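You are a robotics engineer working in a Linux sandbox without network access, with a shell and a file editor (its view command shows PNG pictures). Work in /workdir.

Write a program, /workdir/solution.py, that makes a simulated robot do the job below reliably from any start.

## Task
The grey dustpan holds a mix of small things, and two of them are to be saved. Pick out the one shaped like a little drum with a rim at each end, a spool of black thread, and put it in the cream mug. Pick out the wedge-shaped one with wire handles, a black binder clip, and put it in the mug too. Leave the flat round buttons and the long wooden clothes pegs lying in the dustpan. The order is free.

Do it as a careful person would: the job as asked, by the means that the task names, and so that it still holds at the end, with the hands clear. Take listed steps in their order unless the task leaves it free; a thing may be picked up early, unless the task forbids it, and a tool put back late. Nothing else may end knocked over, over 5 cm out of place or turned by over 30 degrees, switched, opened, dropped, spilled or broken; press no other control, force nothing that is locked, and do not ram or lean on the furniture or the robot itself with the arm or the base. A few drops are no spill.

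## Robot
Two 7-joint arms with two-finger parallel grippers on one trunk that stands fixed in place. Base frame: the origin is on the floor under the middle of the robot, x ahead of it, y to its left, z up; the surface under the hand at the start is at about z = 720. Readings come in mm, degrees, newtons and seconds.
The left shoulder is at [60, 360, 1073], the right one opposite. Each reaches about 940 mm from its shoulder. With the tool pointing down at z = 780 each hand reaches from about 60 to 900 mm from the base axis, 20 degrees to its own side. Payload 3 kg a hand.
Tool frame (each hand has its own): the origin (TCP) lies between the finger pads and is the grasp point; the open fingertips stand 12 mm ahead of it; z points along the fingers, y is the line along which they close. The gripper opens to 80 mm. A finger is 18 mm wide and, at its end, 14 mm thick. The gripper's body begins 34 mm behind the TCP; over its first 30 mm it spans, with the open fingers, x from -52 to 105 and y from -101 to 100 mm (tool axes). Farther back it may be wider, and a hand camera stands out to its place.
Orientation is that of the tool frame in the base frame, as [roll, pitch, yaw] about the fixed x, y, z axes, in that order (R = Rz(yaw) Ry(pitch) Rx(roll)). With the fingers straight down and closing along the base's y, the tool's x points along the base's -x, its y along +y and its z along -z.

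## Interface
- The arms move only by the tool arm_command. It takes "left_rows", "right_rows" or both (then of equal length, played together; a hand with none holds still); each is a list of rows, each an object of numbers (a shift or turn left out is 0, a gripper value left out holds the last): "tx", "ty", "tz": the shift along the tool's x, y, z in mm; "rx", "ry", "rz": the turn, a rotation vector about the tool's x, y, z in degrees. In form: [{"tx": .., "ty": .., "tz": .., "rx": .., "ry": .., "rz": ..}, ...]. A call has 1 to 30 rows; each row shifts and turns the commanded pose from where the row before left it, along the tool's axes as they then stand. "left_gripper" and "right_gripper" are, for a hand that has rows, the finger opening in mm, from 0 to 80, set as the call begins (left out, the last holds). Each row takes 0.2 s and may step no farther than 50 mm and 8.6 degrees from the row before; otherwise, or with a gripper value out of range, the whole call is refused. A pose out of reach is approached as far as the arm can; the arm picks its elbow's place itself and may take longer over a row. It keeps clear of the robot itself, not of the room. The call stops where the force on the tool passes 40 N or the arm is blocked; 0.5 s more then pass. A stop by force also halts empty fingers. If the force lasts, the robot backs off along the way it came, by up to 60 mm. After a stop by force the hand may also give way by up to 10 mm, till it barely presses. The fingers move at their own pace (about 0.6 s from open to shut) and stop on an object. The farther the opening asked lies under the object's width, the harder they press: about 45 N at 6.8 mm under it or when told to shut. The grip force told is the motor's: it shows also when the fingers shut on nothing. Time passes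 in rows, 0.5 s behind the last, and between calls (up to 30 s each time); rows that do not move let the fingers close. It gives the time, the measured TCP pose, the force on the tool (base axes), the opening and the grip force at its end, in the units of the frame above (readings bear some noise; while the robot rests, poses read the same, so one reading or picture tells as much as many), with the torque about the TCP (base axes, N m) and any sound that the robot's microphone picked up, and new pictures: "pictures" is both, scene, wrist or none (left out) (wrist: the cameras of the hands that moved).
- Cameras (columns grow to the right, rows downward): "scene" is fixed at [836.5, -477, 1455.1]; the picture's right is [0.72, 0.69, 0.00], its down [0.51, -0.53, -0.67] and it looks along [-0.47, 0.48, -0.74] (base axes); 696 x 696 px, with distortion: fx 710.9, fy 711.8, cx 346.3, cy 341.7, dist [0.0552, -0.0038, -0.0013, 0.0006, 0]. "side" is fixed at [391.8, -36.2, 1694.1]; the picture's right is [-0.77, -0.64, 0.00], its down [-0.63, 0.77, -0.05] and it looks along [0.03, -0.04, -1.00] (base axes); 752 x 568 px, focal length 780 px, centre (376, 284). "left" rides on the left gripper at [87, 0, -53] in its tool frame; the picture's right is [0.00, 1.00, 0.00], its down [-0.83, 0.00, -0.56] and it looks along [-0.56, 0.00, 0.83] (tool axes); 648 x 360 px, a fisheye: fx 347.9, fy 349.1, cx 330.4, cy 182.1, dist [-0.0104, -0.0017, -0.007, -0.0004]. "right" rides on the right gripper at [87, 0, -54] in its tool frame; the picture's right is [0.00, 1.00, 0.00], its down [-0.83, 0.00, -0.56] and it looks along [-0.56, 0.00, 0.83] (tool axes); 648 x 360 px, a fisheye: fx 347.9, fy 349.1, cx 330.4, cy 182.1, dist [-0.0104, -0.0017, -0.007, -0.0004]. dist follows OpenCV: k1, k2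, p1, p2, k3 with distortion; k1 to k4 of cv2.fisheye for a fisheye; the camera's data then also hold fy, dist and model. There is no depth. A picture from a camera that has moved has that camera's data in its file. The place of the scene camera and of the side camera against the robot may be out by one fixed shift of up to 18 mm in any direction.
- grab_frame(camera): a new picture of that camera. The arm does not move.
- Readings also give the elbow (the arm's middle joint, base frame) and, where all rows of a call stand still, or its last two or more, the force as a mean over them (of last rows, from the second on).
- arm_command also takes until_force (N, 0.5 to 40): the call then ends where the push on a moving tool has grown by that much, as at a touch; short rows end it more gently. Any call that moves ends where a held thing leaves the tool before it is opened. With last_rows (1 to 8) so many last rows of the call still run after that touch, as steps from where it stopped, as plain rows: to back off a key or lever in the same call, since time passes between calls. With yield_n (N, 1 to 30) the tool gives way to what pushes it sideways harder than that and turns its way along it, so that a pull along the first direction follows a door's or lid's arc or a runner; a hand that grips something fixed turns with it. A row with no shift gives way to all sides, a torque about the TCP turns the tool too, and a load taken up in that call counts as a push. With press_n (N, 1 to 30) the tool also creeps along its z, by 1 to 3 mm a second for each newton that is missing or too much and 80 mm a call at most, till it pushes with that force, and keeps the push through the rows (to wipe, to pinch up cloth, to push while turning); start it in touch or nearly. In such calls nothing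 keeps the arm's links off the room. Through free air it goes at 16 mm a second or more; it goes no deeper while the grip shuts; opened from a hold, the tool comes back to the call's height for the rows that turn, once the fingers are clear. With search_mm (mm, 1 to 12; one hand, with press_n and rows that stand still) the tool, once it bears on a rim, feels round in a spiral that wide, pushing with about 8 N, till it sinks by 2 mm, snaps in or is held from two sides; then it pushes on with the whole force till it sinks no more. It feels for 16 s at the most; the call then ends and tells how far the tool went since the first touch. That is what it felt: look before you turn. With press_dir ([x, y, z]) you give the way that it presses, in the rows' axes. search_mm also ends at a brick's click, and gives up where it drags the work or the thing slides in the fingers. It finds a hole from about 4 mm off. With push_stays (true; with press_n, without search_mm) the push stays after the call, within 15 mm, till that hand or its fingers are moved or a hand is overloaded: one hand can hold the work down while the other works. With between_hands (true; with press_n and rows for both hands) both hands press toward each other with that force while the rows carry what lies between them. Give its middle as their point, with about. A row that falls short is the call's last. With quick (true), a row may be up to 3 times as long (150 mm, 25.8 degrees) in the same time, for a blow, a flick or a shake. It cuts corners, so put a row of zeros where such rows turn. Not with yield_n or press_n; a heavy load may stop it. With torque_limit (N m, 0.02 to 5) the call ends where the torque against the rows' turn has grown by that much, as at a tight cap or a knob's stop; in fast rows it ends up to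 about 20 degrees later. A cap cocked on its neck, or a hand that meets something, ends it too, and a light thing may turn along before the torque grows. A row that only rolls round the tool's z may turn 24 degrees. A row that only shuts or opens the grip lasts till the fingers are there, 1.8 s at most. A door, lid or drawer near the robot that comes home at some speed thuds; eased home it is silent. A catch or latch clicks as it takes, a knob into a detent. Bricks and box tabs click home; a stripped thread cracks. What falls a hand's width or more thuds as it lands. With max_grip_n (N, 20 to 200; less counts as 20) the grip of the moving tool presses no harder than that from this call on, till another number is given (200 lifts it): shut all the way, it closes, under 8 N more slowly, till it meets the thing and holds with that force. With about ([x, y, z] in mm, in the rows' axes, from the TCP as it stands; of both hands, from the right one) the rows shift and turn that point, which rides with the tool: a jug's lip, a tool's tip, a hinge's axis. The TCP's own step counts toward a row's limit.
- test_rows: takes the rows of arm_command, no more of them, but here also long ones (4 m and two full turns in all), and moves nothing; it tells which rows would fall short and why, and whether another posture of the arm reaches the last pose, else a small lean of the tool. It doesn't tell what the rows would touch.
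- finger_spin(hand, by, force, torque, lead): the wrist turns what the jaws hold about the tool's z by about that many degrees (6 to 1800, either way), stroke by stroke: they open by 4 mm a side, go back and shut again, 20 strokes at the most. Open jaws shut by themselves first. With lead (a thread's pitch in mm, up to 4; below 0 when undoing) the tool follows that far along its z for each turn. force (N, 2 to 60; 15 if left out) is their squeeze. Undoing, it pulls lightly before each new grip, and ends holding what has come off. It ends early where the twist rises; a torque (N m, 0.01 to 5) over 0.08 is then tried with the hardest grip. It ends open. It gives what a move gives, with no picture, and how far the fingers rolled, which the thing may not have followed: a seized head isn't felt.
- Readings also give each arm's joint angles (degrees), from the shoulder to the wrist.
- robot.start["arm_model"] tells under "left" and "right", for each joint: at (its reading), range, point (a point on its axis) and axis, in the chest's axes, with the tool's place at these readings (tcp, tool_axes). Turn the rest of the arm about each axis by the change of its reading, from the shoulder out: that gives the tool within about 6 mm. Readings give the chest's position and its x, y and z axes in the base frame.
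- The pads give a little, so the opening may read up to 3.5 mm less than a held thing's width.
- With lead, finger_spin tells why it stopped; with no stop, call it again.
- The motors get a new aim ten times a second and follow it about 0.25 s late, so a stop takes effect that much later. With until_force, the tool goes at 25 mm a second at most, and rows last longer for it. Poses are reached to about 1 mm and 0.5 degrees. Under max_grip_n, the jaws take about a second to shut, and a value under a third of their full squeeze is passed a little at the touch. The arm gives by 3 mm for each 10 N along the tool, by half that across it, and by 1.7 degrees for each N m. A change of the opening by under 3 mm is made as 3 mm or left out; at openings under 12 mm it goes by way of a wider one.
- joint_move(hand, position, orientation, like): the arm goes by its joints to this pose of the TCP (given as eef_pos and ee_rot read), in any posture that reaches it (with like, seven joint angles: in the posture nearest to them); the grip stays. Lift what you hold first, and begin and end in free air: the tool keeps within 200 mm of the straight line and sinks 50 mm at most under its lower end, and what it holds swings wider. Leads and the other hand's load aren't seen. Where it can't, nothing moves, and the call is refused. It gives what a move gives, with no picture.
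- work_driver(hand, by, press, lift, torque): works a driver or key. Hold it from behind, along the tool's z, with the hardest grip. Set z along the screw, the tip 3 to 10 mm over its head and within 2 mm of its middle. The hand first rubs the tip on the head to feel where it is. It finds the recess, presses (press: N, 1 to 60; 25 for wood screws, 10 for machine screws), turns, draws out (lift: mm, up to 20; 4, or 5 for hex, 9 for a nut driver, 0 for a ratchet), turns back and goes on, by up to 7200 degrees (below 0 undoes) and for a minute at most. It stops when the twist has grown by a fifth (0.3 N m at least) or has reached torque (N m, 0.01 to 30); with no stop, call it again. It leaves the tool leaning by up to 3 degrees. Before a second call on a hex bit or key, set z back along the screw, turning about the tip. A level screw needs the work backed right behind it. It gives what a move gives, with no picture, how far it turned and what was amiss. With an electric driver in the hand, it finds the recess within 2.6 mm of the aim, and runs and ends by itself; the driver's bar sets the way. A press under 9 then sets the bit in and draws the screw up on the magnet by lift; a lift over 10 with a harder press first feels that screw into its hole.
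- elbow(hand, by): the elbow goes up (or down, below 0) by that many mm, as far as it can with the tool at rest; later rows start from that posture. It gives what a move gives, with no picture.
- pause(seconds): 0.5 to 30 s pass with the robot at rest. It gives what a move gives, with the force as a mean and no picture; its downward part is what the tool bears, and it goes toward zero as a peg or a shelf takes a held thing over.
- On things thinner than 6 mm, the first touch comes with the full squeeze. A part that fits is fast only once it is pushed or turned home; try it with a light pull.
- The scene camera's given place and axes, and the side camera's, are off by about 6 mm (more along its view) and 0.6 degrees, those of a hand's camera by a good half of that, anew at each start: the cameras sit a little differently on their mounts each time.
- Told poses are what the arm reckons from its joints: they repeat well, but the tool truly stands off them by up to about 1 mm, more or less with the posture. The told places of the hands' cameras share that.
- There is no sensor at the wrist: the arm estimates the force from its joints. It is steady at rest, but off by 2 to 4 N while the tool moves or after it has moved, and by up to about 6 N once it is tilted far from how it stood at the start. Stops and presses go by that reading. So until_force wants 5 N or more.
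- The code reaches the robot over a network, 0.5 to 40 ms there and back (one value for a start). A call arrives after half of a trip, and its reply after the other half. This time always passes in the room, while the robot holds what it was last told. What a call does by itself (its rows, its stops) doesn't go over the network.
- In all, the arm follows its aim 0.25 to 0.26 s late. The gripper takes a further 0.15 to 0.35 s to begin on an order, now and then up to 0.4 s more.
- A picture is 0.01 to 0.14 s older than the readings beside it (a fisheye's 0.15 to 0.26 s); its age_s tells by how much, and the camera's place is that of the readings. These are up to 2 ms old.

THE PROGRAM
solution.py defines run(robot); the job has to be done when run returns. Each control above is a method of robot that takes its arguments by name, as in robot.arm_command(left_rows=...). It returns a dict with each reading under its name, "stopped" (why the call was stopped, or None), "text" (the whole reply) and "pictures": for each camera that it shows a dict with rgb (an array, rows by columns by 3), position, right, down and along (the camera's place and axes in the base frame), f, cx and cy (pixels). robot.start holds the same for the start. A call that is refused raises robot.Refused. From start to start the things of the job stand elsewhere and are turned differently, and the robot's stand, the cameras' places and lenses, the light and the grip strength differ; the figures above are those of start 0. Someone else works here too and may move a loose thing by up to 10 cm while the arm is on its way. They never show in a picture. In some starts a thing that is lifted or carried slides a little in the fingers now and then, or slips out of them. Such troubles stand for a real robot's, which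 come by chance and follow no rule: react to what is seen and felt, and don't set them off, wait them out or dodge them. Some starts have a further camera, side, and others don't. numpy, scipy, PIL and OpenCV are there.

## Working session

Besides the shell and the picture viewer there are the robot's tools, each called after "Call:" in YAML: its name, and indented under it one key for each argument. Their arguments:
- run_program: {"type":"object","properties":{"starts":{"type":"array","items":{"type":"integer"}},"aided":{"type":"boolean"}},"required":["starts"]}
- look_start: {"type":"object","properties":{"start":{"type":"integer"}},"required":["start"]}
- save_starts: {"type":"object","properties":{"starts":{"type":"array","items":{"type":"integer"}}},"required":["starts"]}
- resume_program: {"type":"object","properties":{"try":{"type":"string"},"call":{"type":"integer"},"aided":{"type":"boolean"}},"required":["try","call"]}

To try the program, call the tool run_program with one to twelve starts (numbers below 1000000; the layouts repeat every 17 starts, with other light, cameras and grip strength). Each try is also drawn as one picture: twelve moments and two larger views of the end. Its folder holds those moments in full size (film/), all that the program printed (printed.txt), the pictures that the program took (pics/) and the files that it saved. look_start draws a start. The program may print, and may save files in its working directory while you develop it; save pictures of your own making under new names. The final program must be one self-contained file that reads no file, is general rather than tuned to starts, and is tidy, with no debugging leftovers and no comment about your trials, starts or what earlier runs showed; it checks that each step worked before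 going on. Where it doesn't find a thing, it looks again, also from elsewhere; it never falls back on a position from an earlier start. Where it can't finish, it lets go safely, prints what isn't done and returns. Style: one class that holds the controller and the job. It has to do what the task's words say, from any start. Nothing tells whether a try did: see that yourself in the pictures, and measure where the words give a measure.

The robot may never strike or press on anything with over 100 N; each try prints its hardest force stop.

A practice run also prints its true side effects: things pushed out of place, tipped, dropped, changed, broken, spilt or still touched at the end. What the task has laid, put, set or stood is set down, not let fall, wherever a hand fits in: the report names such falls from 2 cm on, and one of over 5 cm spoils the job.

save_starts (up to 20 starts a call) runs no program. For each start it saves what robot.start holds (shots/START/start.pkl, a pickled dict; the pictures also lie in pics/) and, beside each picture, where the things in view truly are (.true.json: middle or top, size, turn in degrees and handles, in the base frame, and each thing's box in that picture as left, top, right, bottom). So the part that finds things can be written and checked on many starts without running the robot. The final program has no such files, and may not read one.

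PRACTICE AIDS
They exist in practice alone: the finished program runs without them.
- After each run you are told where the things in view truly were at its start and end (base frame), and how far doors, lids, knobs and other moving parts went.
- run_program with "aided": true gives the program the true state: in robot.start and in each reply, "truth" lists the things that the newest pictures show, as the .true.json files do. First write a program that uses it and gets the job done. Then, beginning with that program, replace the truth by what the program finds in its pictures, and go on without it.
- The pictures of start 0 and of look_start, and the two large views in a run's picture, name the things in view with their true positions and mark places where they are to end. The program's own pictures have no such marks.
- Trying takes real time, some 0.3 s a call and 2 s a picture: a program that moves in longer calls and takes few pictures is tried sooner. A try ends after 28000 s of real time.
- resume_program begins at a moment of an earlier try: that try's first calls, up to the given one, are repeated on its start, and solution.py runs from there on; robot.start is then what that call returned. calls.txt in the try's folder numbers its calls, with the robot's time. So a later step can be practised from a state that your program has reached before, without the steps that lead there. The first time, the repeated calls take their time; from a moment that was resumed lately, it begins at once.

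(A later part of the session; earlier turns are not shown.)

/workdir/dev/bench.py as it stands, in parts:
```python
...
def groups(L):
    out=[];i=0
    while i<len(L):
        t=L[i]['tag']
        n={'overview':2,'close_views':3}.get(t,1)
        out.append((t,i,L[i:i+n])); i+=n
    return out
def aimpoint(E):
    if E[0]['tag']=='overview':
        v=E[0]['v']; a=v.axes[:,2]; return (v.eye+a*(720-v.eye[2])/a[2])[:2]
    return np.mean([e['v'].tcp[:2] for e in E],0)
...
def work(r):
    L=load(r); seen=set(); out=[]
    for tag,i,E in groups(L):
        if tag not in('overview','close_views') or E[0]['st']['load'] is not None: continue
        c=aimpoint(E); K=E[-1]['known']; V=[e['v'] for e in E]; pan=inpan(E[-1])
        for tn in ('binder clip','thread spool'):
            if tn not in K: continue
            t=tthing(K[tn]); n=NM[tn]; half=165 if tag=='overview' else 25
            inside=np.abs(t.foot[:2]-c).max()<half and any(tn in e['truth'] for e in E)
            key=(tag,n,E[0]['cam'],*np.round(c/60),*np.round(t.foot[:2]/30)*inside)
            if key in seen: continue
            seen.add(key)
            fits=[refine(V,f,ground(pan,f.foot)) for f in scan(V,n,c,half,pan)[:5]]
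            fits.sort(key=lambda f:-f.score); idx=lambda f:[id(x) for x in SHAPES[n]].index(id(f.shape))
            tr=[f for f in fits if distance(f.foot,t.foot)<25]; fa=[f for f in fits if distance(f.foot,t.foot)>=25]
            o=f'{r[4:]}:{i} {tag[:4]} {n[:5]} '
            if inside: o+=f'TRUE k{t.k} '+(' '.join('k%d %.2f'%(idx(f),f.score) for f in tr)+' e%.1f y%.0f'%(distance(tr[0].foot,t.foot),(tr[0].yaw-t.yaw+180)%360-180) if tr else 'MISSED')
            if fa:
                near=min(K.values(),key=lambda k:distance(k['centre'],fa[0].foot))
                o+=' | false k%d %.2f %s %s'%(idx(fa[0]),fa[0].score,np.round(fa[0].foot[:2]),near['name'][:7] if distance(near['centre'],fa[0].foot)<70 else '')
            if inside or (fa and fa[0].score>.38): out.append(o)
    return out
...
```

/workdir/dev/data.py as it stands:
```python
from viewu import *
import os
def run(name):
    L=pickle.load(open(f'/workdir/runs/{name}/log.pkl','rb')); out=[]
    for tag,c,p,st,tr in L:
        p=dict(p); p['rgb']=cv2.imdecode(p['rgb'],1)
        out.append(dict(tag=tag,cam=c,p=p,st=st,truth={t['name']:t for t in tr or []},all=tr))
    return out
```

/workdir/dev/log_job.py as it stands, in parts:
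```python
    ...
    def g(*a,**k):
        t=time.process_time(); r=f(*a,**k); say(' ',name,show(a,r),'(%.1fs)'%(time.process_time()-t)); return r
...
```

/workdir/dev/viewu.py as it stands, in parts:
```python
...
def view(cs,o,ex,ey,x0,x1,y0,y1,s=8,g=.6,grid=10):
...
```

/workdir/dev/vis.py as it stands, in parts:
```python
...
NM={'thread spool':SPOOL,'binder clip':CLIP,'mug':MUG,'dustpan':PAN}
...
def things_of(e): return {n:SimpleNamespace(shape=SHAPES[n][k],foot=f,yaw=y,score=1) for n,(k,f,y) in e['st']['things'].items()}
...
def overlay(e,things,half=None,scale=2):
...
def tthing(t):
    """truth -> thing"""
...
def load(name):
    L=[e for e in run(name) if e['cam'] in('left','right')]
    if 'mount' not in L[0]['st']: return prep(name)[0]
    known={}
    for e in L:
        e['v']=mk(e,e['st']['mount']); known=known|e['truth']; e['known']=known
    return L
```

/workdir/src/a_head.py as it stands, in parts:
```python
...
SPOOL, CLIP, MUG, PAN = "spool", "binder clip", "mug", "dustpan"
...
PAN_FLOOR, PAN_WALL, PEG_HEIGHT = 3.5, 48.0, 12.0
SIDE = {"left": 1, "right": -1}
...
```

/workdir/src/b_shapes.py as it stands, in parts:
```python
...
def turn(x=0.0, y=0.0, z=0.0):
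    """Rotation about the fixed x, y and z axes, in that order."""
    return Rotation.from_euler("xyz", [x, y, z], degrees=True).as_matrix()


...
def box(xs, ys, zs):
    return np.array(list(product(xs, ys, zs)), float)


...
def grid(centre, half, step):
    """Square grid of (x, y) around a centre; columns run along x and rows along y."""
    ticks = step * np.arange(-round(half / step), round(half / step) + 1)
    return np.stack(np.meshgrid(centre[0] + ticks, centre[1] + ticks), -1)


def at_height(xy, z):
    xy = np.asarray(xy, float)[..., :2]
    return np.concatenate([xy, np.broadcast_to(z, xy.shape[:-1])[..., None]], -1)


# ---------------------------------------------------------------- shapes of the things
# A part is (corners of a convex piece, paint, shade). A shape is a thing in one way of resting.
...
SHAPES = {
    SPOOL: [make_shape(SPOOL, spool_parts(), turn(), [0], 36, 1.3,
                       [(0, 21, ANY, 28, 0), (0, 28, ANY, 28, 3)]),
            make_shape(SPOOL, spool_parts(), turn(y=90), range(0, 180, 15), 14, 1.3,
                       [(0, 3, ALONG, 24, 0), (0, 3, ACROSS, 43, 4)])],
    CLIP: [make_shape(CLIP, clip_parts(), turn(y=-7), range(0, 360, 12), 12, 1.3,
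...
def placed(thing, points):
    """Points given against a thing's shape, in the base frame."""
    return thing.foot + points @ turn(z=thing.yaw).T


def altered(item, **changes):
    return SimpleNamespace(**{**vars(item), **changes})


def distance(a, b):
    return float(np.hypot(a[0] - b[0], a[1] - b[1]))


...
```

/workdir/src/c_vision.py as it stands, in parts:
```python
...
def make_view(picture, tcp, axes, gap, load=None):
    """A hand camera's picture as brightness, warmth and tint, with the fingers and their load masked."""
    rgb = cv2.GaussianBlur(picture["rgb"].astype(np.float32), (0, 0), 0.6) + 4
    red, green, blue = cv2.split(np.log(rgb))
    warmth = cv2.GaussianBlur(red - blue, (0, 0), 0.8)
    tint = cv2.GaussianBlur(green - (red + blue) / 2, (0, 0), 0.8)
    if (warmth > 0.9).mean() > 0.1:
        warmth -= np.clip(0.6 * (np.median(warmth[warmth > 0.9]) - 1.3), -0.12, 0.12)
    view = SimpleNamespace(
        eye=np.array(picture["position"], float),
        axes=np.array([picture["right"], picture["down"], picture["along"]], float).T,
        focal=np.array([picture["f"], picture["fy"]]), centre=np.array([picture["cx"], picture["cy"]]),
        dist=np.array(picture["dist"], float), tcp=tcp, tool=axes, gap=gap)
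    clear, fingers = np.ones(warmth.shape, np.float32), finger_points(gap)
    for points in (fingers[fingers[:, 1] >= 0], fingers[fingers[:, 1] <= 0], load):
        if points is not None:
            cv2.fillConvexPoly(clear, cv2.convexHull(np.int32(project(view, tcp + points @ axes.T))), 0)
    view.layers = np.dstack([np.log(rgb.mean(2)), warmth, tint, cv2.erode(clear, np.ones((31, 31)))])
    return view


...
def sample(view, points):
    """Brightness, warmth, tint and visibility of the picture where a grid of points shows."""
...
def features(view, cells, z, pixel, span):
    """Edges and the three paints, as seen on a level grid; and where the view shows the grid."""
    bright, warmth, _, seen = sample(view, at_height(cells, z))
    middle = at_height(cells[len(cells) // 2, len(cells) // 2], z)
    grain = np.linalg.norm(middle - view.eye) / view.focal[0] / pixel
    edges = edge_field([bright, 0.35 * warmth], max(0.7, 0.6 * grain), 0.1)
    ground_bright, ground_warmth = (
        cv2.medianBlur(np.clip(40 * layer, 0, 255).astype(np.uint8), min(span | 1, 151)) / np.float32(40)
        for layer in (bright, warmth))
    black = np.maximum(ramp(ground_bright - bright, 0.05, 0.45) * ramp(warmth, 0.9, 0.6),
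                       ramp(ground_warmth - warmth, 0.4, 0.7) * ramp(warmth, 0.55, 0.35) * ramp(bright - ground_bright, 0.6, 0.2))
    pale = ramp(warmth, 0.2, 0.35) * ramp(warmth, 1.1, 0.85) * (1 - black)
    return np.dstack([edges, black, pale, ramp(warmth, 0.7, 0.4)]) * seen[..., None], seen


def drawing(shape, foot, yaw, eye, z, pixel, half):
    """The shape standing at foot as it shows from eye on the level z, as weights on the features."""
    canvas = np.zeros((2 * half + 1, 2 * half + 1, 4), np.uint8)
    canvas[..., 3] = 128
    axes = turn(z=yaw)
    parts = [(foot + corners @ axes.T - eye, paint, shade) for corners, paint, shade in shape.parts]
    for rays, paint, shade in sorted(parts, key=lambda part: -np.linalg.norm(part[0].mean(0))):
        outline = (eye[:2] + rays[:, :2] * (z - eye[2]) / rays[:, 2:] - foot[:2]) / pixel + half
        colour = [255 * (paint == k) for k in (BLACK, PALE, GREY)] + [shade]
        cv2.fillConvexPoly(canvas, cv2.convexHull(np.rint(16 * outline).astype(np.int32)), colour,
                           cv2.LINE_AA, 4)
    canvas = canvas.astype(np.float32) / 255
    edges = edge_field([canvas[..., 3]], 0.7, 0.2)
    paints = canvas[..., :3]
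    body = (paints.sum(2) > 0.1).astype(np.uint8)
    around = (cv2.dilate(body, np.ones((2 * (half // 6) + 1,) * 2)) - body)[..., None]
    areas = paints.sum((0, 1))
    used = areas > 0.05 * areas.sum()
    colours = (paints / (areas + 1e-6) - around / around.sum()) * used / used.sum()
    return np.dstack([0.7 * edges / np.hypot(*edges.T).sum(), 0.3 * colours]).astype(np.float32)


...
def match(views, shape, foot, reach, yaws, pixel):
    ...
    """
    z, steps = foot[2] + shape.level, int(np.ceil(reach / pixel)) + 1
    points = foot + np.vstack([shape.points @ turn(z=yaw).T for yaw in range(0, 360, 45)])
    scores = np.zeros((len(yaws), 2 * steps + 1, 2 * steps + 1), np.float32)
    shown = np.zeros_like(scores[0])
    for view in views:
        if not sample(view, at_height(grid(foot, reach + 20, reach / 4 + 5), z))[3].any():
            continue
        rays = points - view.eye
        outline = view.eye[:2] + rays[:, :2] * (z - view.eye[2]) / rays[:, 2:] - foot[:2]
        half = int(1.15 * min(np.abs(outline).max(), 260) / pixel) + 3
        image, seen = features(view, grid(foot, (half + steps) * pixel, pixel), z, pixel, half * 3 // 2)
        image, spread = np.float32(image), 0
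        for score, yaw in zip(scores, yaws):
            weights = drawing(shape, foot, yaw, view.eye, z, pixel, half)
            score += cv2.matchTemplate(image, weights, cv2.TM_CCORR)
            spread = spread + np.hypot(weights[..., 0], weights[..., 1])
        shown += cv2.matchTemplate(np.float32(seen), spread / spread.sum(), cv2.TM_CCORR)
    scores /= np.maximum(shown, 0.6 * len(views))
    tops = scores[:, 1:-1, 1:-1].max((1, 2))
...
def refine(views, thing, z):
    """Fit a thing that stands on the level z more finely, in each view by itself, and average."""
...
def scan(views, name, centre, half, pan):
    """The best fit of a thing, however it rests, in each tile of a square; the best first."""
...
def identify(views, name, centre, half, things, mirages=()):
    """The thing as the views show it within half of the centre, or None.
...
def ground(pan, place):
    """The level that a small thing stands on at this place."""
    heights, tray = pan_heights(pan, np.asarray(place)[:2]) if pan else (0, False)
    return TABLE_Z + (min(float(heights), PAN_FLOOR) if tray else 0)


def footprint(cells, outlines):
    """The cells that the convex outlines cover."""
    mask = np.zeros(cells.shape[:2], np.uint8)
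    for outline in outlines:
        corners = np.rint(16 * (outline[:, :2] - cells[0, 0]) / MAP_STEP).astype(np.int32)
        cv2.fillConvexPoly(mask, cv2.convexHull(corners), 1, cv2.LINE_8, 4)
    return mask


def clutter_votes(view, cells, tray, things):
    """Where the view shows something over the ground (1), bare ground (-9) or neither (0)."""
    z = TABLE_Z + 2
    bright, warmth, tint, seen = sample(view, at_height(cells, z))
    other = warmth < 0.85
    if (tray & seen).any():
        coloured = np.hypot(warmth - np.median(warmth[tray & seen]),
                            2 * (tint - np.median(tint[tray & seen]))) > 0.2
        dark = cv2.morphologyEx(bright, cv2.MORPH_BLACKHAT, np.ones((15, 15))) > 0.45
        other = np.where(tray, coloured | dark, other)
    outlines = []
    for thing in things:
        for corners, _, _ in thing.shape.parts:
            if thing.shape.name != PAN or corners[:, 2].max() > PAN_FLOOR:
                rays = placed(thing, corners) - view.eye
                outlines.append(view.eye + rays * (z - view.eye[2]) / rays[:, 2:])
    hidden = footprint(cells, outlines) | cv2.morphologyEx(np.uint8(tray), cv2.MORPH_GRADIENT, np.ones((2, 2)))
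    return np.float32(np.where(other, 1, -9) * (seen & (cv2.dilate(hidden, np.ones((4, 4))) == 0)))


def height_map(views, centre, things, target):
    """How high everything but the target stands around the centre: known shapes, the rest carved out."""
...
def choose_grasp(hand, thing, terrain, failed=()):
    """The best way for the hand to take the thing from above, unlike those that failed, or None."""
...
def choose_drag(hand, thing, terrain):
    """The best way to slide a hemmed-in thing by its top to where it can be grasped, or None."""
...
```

View /workdir/dev/m.png

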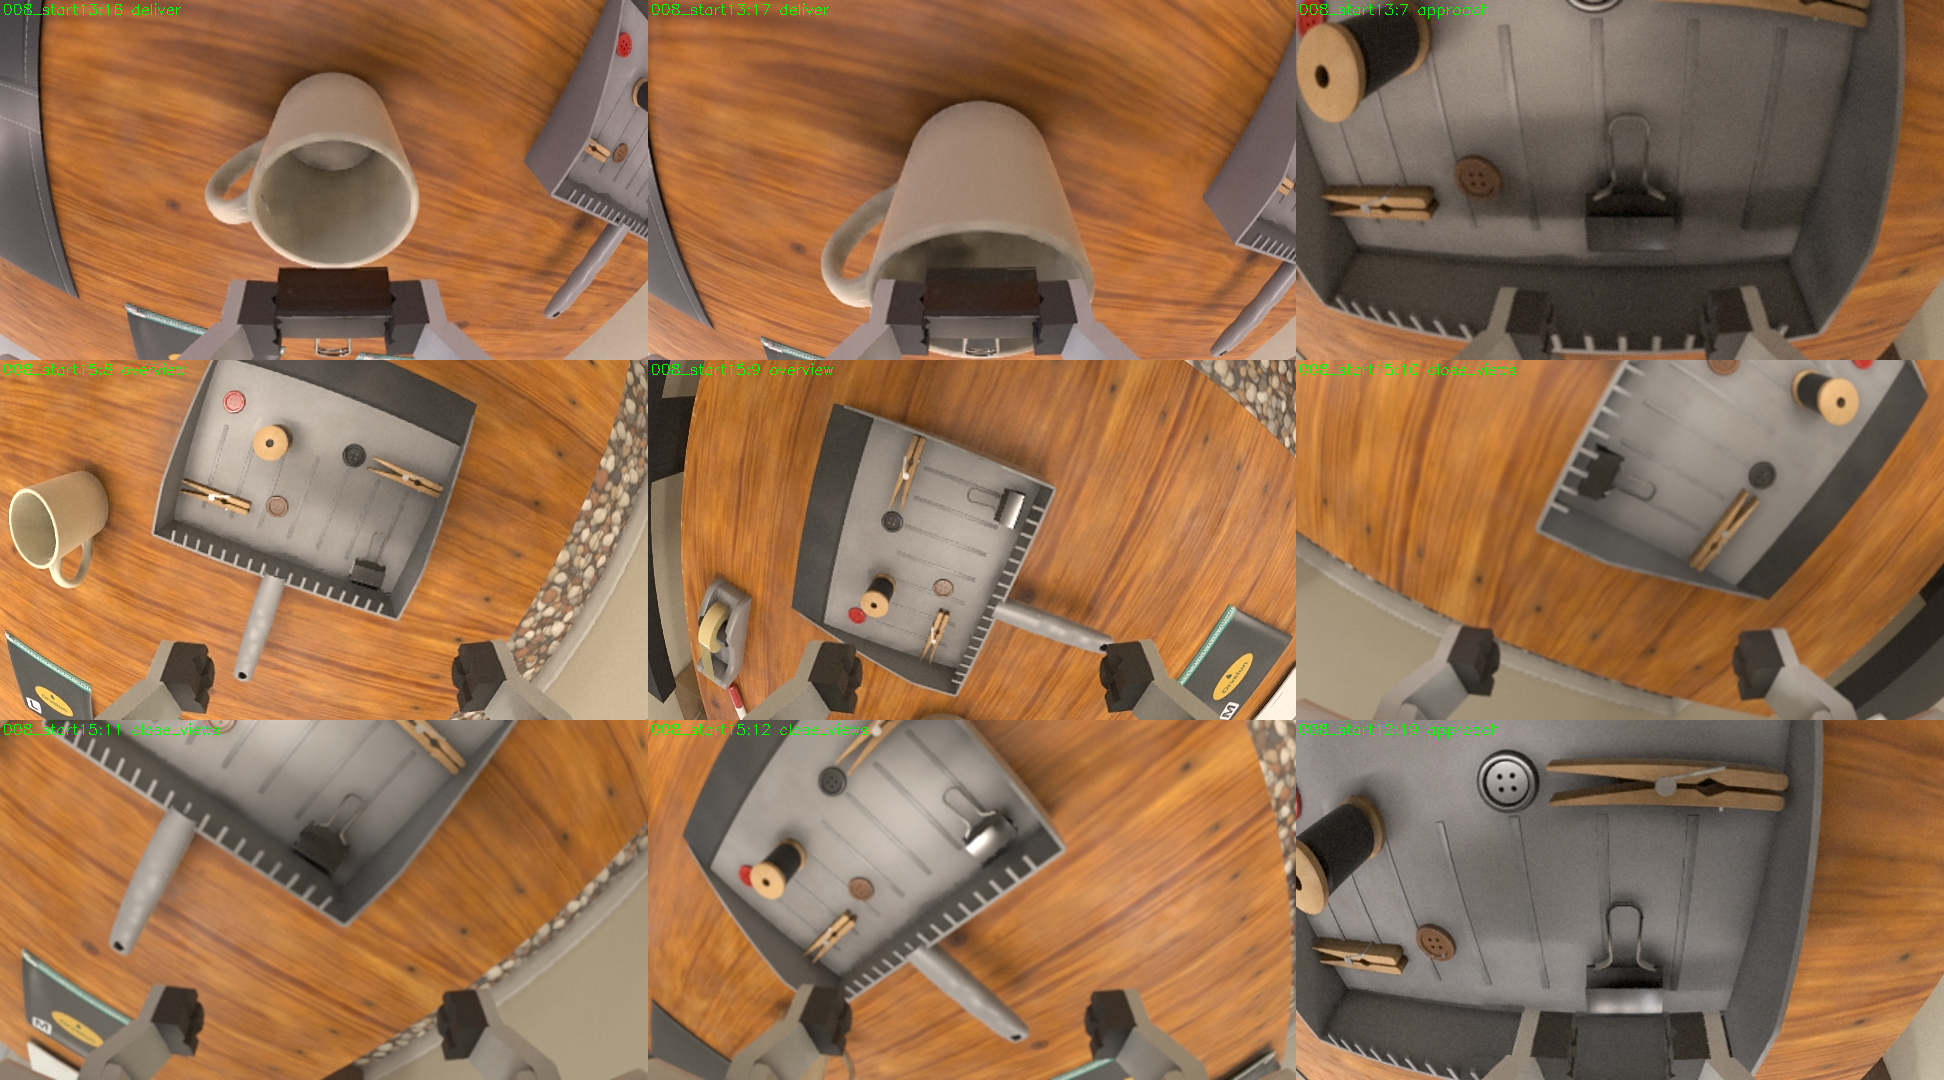

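```bash
cd /workdir/dev && cat > t10.py <<'P'
from vis import *
ims=[]
for r,i in (('008_start12',26),('008_start14',10),('008_start15',77),('008_start15',144),('007_start7',58)):
    L=load(r); e=L[i]; m=things_of(e)[MUG]
    ims.append(overlay(e,[m],half=190,scale=2))
L=load('008_start15'); vs=[L[i]['v'] for i in (10,11,12)]; th=things_of(L[12])
c=identify(vs,CLIP,[679,135],25,th); print(c.foot,c.yaw,c.score,[refine([v],c,c.foot[2]).score for v in vs])
T=height_map(vs,c.foot,{**th,CLIP:c},CLIP)
im=cv2.applyColorMap(np.uint8(np.clip((T.layers[0]-720)*4,0,255)),cv2.COLORMAP_JET)
im[footprint(T.cells,[placed(c,p[0]) for p in c.shape.parts])>0]//=2
im=cv2.resize(im[60:-60,60:-60],(380,380),interpolation=cv2.INTER_NEAREST); ims.append(im)
for h in SIDE: print(h,choose_grasp(h,c,T),choose_drag(h,c,T))
cv2.imwrite('m.png',np.vstack([np.hstack(ims[:3]),np.hstack(ims[3:])]))
P
OMP_NUM_THREADS=1 python3 t10.py
```

```text
[679.27 134.69 723.5 ] 3.1851385921239848 0.4503233532110851 [np.float64(0.4620094299316406), np.float64(0.49702173471450806), np.float64(0.39592093229293823)]
left None None
right None None
```

View /workdir/dev/m.png

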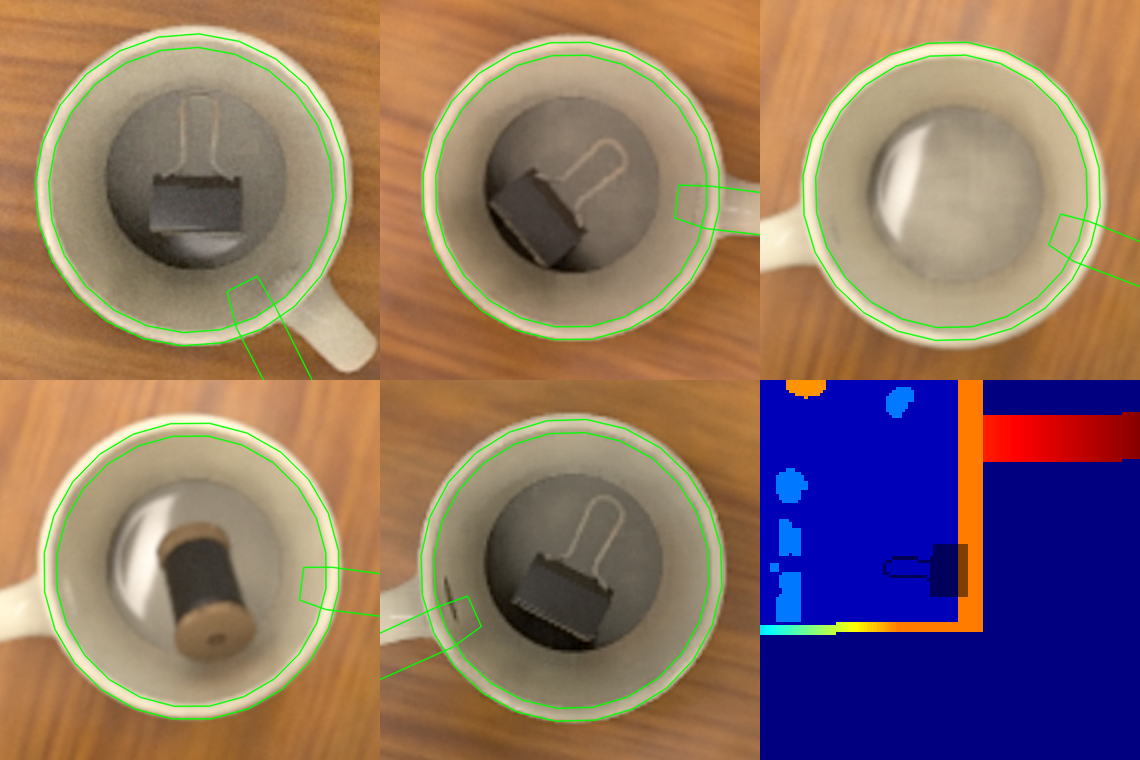

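```bash
cd /workdir/dev && cat bench.py && cat > t11.py <<'P'
from vis import *
rows=[]
for r,idx in (('008_start15',(8,9,10,11,12)),('008_start13',(4,5,6,7,12))):
    L=load(r); a=[];b=[];c=[]
    for i in idx:
        e=L[i]; th=tthing(e['known']['binder clip']); v=e['v']; g=refine([v],th,th.foot[2]); z=g.foot[2]+g.shape.level; px=.585; half=90
        cells=grid(g.foot,half*px,px); im,seen=features(v,cells,z,px,half*3//2); w=drawing(g.shape,g.foot,g.yaw,v.eye,z,px,half)
        br=sample(v,at_height(cells,z))[0]; br=np.clip((br-br.min())/(br.max()-br.min()),0,1)
        m=np.hypot(w[...,0],w[...,1]); s=(im[...,:2]*w[...,:2]).sum(2)
        A=np.dstack([br]*3); B=np.dstack([0*m,np.clip(s/m.max(),0,1),np.clip((m-s)/m.max(),0,1)]); C=np.dstack([im[...,2]]*3)*.7+np.dstack([0*m,0*m,.3*(w[...,2]>0)])
        A=np.uint8(255*A).copy(); cv2.putText(A,'%.2f e%.2f'%(g.score,s.sum()),(2,12),0,.45,(0,255,0),1)
        a.append(A);b.append(np.uint8(255*B));c.append(np.uint8(255*C))
    rows+=[np.hstack(x) for x in (a,b,c)]
cv2.imwrite('m.png',cv2.resize(np.vstack(rows),None,fx=1.3,fy=1.3))
P
OMP_NUM_THREADS=1 python3 t11.py
```

```text
from vis import *
from multiprocessing import Pool
cv2.setNumThreads(1)
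def groups(L):
    out=[];i=0
    while i<len(L):
        t=L[i]['tag']
        n={'overview':2,'close_views':3}.get(t,1)
        out.append((t,i,L[i:i+n])); i+=n
    return out
def aimpoint(E):
    if E[0]['tag']=='overview':
        v=E[0]['v']; a=v.axes[:,2]; return (v.eye+a*(720-v.eye[2])/a[2])[:2]
    return np.mean([e['v'].tcp[:2] for e in E],0)
def inpan(e):
    return tthing(e['known']['dustpan']) if 'dustpan' in e['known'] else None
def work(r):
    L=load(r); seen=set(); out=[]
    for tag,i,E in groups(L):
        if tag not in('overview','close_views') or E[0]['st']['load'] is not None: continue
        c=aimpoint(E); K=E[-1]['known']; V=[e['v'] for e in E]; pan=inpan(E[-1])
        for tn in ('binder clip','thread spool'):
            if tn not in K: continue
            t=tthing(K[tn]); n=NM[tn]; half=165 if tag=='overview' else 25
            inside=np.abs(t.foot[:2]-c).max()<half and any(tn in e['truth'] for e in E)
            key=(tag,n,E[0]['cam'],*np.round(c/60),*np.round(t.foot[:2]/30)*inside)
            if key in seen: continue
            seen.add(key)
            fits=[refine(V,f,ground(pan,f.foot)) for f in scan(V,n,c,half,pan)[:5]]
            fits.sort(key=lambda f:-f.score); idx=lambda f:[id(x) for x in SHAPES[n]].index(id(f.shape))
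            tr=[f for f in fits if distance(f.foot,t.foot)<25]; fa=[f for f in fits if distance(f.foot,t.foot)>=25]
            o=f'{r[4:]}:{i} {tag[:4]} {n[:5]} '
            if inside: o+=f'TRUE k{t.k} '+(' '.join('k%d %.2f'%(idx(f),f.score) for f in tr)+' e%.1f y%.0f'%(distance(tr[0].foot,t.foot),(tr[0].yaw-t.yaw+180)%360-180) if tr else 'MISSED')
            if fa:
                near=min(K.values(),key=lambda k:distance(k['centre'],fa[0].foot))
                o+=' | false k%d %.2f %s %s'%(idx(fa[0]),fa[0].score,np.round(fa[0].foot[:2]),near['name'][:7] if distance(near['centre'],fa[0].foot)<70 else '')
            if inside or (fa and fa[0].score>.38): out.append(o)
    return out
if __name__=='__main__':
    with Pool(2) as p:
        for o in p.imap(work,sys.argv[1:]): print('\n'.join(o),flush=True)
```

View /workdir/dev/m.png

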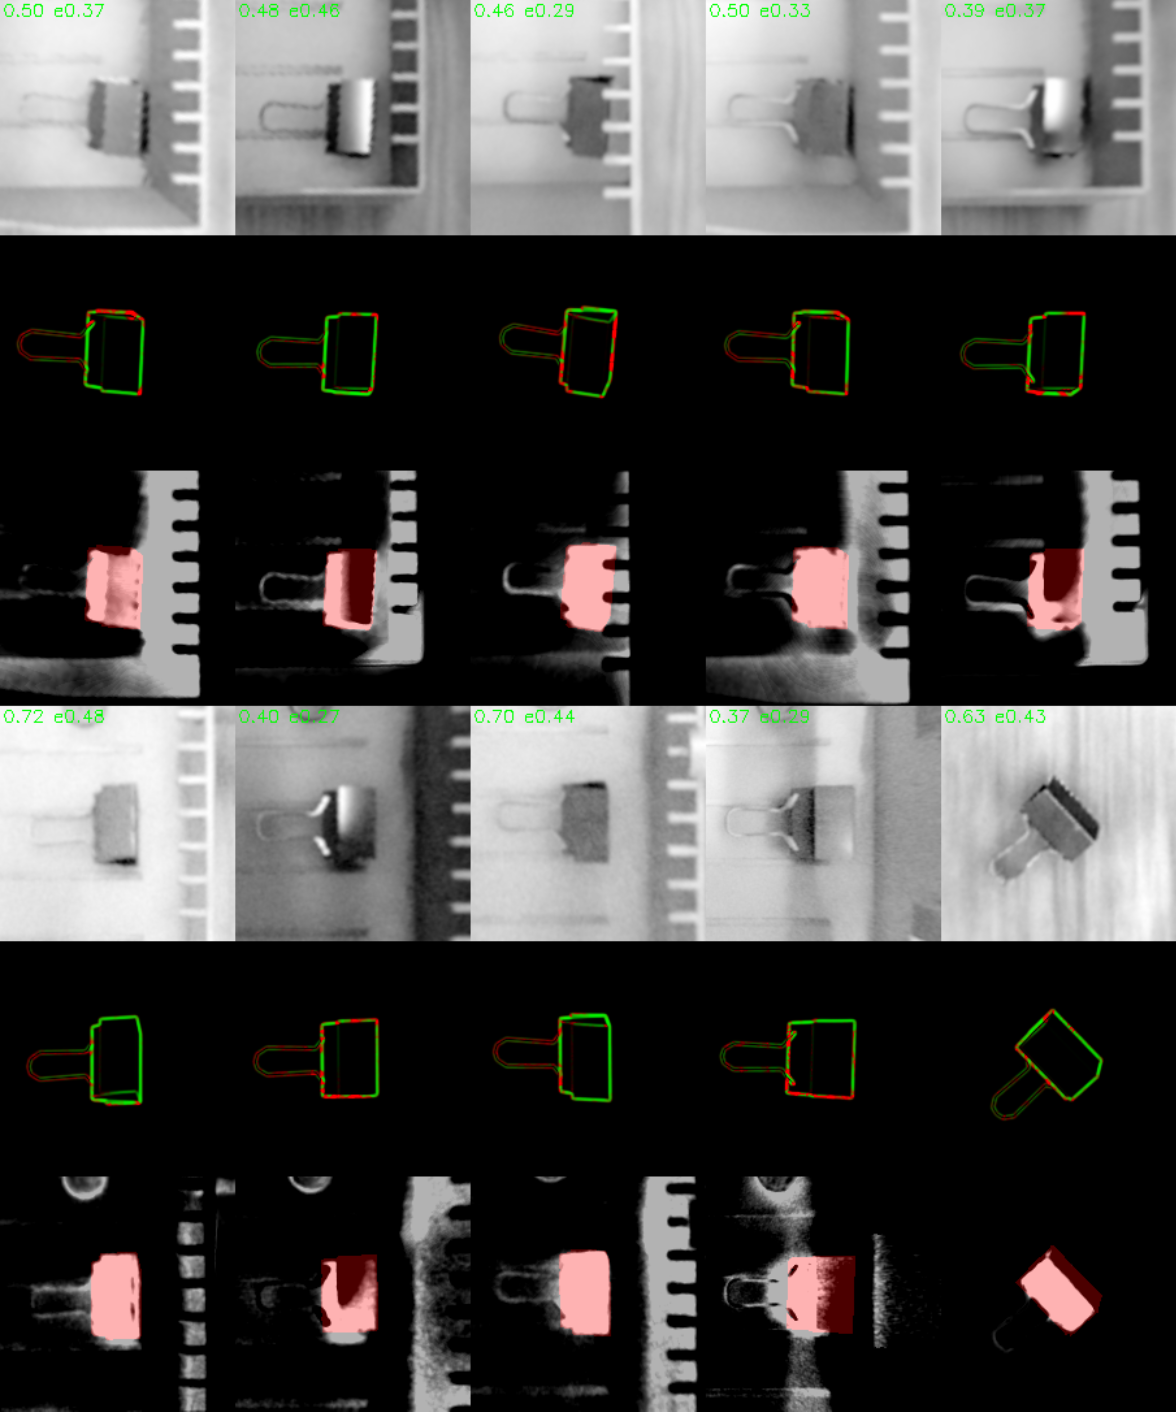

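```bash
cd /workdir/dev && cat > t12.py <<'P'
from vis import *
rows=[[],[],[],[]]
for r,i in (('008_start12',26),('008_start14',10),('008_start15',77),('008_start15',144),('007_start7',58)):
    L=load(r); e=L[i]; m=refine([e['v']],things_of(e)[MUG],720); v=e['v']
    cells,z=grid(m.foot,45,.5),739
    b,w,t,seen=sample(v,at_height(cells,z)); rad=np.linalg.norm(cells-m.foot[:2],axis=-1)
    ins=rad<33
    print(r,i,'b',np.percentile(b[ins],[3,10,25,50,75,90]),'w',np.percentile(w[ins],[3,10,25,50,75,90,97]),'wall',np.median(b[(rad>38)&(rad<44)]),np.median(w[(rad>38)&(rad<44)]))
    bh=cv2.morphologyEx(b,cv2.MORPH_BLACKHAT,cv2.getStructuringElement(cv2.MORPH_ELLIPSE,(55,55)))
    rows[0].append(np.clip((b-np.median(b[ins]))*128+128,0,255)); rows[1].append(np.clip((w-np.median(w[(rad>38)&(rad<44)]))*255+128,0,255)); rows[2].append(np.clip(bh*255,0,255)); rows[3].append(np.clip((t-np.median(t[ins]))*800+128,0,255))
cv2.imwrite('m.png',cv2.resize(np.uint8(np.vstack([np.hstack(x) for x in rows])),None,fx=1.2,fy=1.2))
P
OMP_NUM_THREADS=1 python3 t12.py
```

```text
008_start12 26 b [3.19 3.59 3.96 4.34 4.53 4.63] w [0.14 0.17 0.27 0.29 0.32 0.41 0.52] wall 4.7370887 0.40106225
008_start14 10 b [2.81 3.41 3.68 4.34 4.45 4.52] w [0.23 0.28 0.32 0.33 0.36 0.48 0.63] wall 4.6999116 0.41816285
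008_start15 77 b [4.53 4.69 4.75 4.88 4.98 5.13] w [0.18 0.23 0.33 0.35 0.37 0.38 0.43] wall 4.9437494 0.4524805
008_start15 144 b [3.42 3.49 4.27 4.66 4.76 5.19] w [0.16 0.21 0.3  0.35 0.43 0.78 0.84] wall 4.842593 0.44713432
007_start7 58 b [2.25 3.07 3.48 4.06 4.22 4.32] w [0.19 0.24 0.29 0.3  0.35 0.5  0.61] wall 4.5018563 0.43855238
```

View /workdir/dev/m.png

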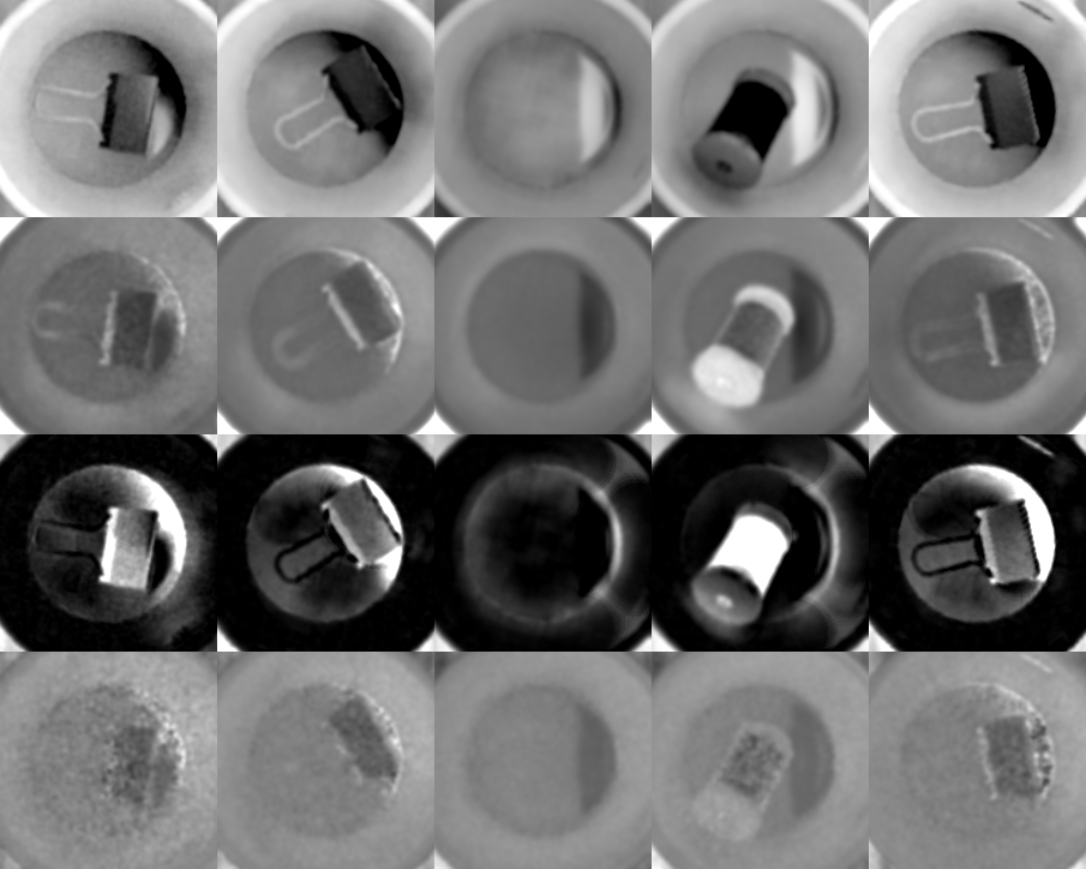

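```bash
cd /workdir && cp -r src src_v1 && python3 - <<'P'
def sub(p,a,b):
    s=open(p).read(); assert s.count(a)==1,(p,a,s.count(a)); open(p,'w').write(s.replace(a,b))
B,C,D,A='src/b_shapes.py','src/c_vision.py','src/d_job.py','src/a_head.py'
# geometry helpers
sub(B,'''# ---------------------------------------------------------------- shapes of the things''','''def cast(points, eye, z):
    """Where the points show on the level z when seen from eye."""
    return eye[:2] + (points[:, :2] - eye[:2]) * (z - eye[2]) / (points[:, 2:] - eye[2])


def footprint(cells, outlines):
    """The cells of a grid that the convex outlines cover."""
    mask = np.zeros(cells.shape[:2], np.uint8)
    for outline in outlines:
        corners = 16 * (outline[:, :2] - cells[0, 0]) / (cells[1, 1] - cells[0, 0])
        cv2.fillConvexPoly(mask, cv2.convexHull(np.rint(corners).astype(np.int32)), 1, cv2.LINE_8, 4)
    return mask


# ---------------------------------------------------------------- shapes of the things''')
s=open(C).read(); i=s.index('def footprint'); j=s.index('def clutter_votes'); open(C,'w').write(s[:i]+s[j:])
sub(C,'''    parts = [(foot + corners @ axes.T - eye, paint, shade) for corners, paint, shade in shape.parts]
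    for rays, paint, shade in sorted(parts, key=lambda part: -np.linalg.norm(part[0].mean(0))):
        outline = (eye[:2] + rays[:, :2] * (z - eye[2]) / rays[:, 2:] - foot[:2]) / pixel + half
''','''    parts = [(foot + corners @ axes.T, paint, shade) for corners, paint, shade in shape.parts]
    for corners, paint, shade in sorted(parts, key=lambda part: -np.linalg.norm(part[0].mean(0) - eye)):
        outline = (cast(corners, eye, z) - foot[:2]) / pixel + half
''')
sub(C,'''        rays = points - view.eye
        outline = view.eye[:2] + rays[:, :2] * (z - view.eye[2]) / rays[:, 2:] - foot[:2]
        half = int(1.15 * min(np.abs(outline).max(), 260) / pixel) + 3
''','''        half = int(1.15 * min(np.abs(cast(points, view.eye, z) - foot[:2]).max(), 260) / pixel) + 3
''')
sub(C,'''    outlines = []
    for thing in things:
        for corners, _, _ in thing.shape.parts:
            if thing.shape.name != PAN or corners[:, 2].max() > PAN_FLOOR:
                rays = placed(thing, corners) - view.eye
                outlines.append(view.eye + rays * (z - view.eye[2]) / rays[:, 2:])
''','''    outlines = [cast(placed(thing, corners), view.eye, z)
                for thing in things for corners, _, _ in thing.shape.parts
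                if thing.shape.name != PAN or corners[:, 2].max() > PAN_FLOOR]
''')
sub(C,'''tcp=tcp, tool=axes, gap=gap)''','''tcp=tcp, tool=axes, gap=gap, screens=[])''')
sub(C,'''    bright, warmth, _, seen = sample(view, at_height(cells, z))
    middle =''','''    bright, warmth, _, seen = sample(view, at_height(cells, z))
    seen &= footprint(cells, [cast(screen, view.eye, z) for screen in view.screens]) == 0
    middle =''')
open(C,'a').write('')
P
cd dev && cat > b2.py <<'P'
# benchmark of clip/spool candidates with cached groups; usage: b2.py variant
from vis import *
from bench import groups,aimpoint
from multiprocessing import Pool
cv2.setNumThreads(1)
def cases(r):
    L=load(r); seen=set(); out=[]
    for tag,i,E in groups(L):
        if tag not in('overview','close_views') or E[0]['st']['load'] is not None: continue
        c=aimpoint(E); K=E[-1]['known']; th=things_of(E[-1]); pan=th.get(PAN)
        if pan is None: pan=identify([e['v'] for e in E],PAN,c,165,{})
        if 'binder clip' not in K or pan is None: continue
        t=tthing(K['binder clip']); half=165 if tag=='overview' else 25
        inside=np.abs(t.foot[:2]-c).max()<half and any('binder clip' in e['truth'] for e in E) and K['binder clip']['centre'][2]<760 and distance(t.foot,tthing(K['mug']).foot)>40 if 'mug' in K else np.abs(t.foot[:2]-c).max()<half
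        key=(tag,E[0]['cam'],*np.round(c/60),*np.round(t.foot[:2]/30)*inside)
        if key in seen: continue
        seen.add(key)
        others={NM[k]:tthing(K[k]) for k in ('mug','thread spool') if k in K}
        idx=lambda t:(t.shape.name,[id(x) for x in SHAPES[t.shape.name]].index(id(t.shape)),t.foot,t.yaw)
        out.append(dict(name=f'{r[4:]}:{i}',tag=tag[:4],c=c,half=half,inside=inside,t=idx(t),things=[idx(x) for x in (pan,*others.values())],run=r,idx=list(range(i,i+len(E))),K={k:v['centre'] for k,v in K.items()}))
    return out
if __name__=='__main__':
    old=pickle.load(open('cases.pkl','rb')) if os.path.exists('cases.pkl') else {}
    with Pool(2) as p:
        for r,o in zip(sys.argv[1:],p.imap(cases,sys.argv[1:])): old[r]=o; print(r,len(o),sum(c['inside'] for c in o))
    pickle.dump(old,open('cases.pkl','wb'))
P
OMP_NUM_THREADS=1 python3 b2.py 007_start10 007_start11 007_start4 007_start7 008_start12 008_start13 008_start14 008_start15; cat data.py | head -40
```

```text
007_start10 18 6
007_start11 10 4
007_start4 24 9
007_start7 12 3
008_start12 9 6
008_start13 9 4
008_start14 5 2
008_start15 21 7
from viewu import *
import os
def run(name):
    L=pickle.load(open(f'/workdir/runs/{name}/log.pkl','rb')); out=[]
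    for tag,c,p,st,tr in L:
        p=dict(p); p['rgb']=cv2.imdecode(p['rgb'],1)
        out.append(dict(tag=tag,cam=c,p=p,st=st,truth={t['name']:t for t in tr or []},all=tr))
    return out
```

```bash
cd /workdir/dev && cat > b3.py <<'P'
from vis import *
from multiprocessing import Pool
cv2.setNumThreads(1)
def mkthing(x): return SimpleNamespace(shape=SHAPES[x[0]][x[1]],foot=x[2],yaw=x[3],score=1)
def screens(var,pan,eye):
    if var==0: return []
    e=(eye-pan.foot)@turn(z=pan.yaw)
    back=box([104,111],[-124,124],[0,48]); comb=box([94,111],[-124,124],[48])
    side=lambda s: np.array([[x,s*y,z] for y in (118,125) for x,z in ((-110,0),(55,48),(110,48),(110,0))],float)
    lips=[box([x-3,x+3],[-122,122],[2]) for x in (-108,-62)]
    S=[back,comb,side(1),side(-1)]
    if var in(3,4): S=[comb]+[back]*int(e[0]>104)+[side(1)]*int(e[1]>118)+[side(-1)]*int(e[1]<-118)
    if var in(2,4): S+=lips
    return [placed(pan,s) for s in S]
VARS=[int(x) for x in sys.argv[1].split(',')]
def work(r):
    L=load(r); out=[]
    for c in CASES[r]:
        things={x[0]:mkthing(x) for x in c['things']}; pan=things[PAN]; t=mkthing(c['t']); row=[]
        for var in VARS:
            V=[altered(L[i]['v'],screens=screens(var,pan,L[i]['v'].eye)) for i in c['idx']]
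            fits=scan(V,CLIP,c['c'],c['half'],pan)
            fits=[f for f in fits if all(distance(f.foot,things[n].foot)>d for n,d in ((MUG,42),(SPOOL,25)) if n in things)]
            fits=sorted([refine(V,f,ground(pan,f.foot)) for f in fits[:6]],key=lambda f:-f.score)
            tr=[f for f in fits if distance(f.foot,t.foot)<25]; fa=[f for f in fits if distance(f.foot,t.foot)>=25]
            row.append((tr[0].score if tr and c['inside'] else 0, fa[0].score if fa else 0, fa[0].foot[:2] if fa else None, bool(tr) and tr[0].shape is t.shape))
        out.append((c,row))
    return out
CASES=pickle.load(open('cases.pkl','rb'))
if __name__=='__main__':
    R=[]
    with Pool(2) as p:
        for o in p.imap_unordered(work,sys.argv[2:] or list(CASES)): R+=o
    pickle.dump(R,open('b3.pkl','wb'))
    for k,var in enumerate(VARS):
        for tag in('over','clos'):
            print('var',var,tag,'true',np.sort([r[k][0] for c,r in R if c['inside'] and c['tag']==tag])[:12])
            print('          false',np.sort([r[k][1] for c,r in R if c['tag']==tag])[::-1][:12])
P
time OMP_NUM_THREADS=1 timeout 3000 python3 b3.py 0,1,2,4 007_start4 007_start11 008_start15 008_start12
```

```text
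Still running in the background as job /tmp/bash_jobs.1000/4e934d7f037e (pid 2851).
```

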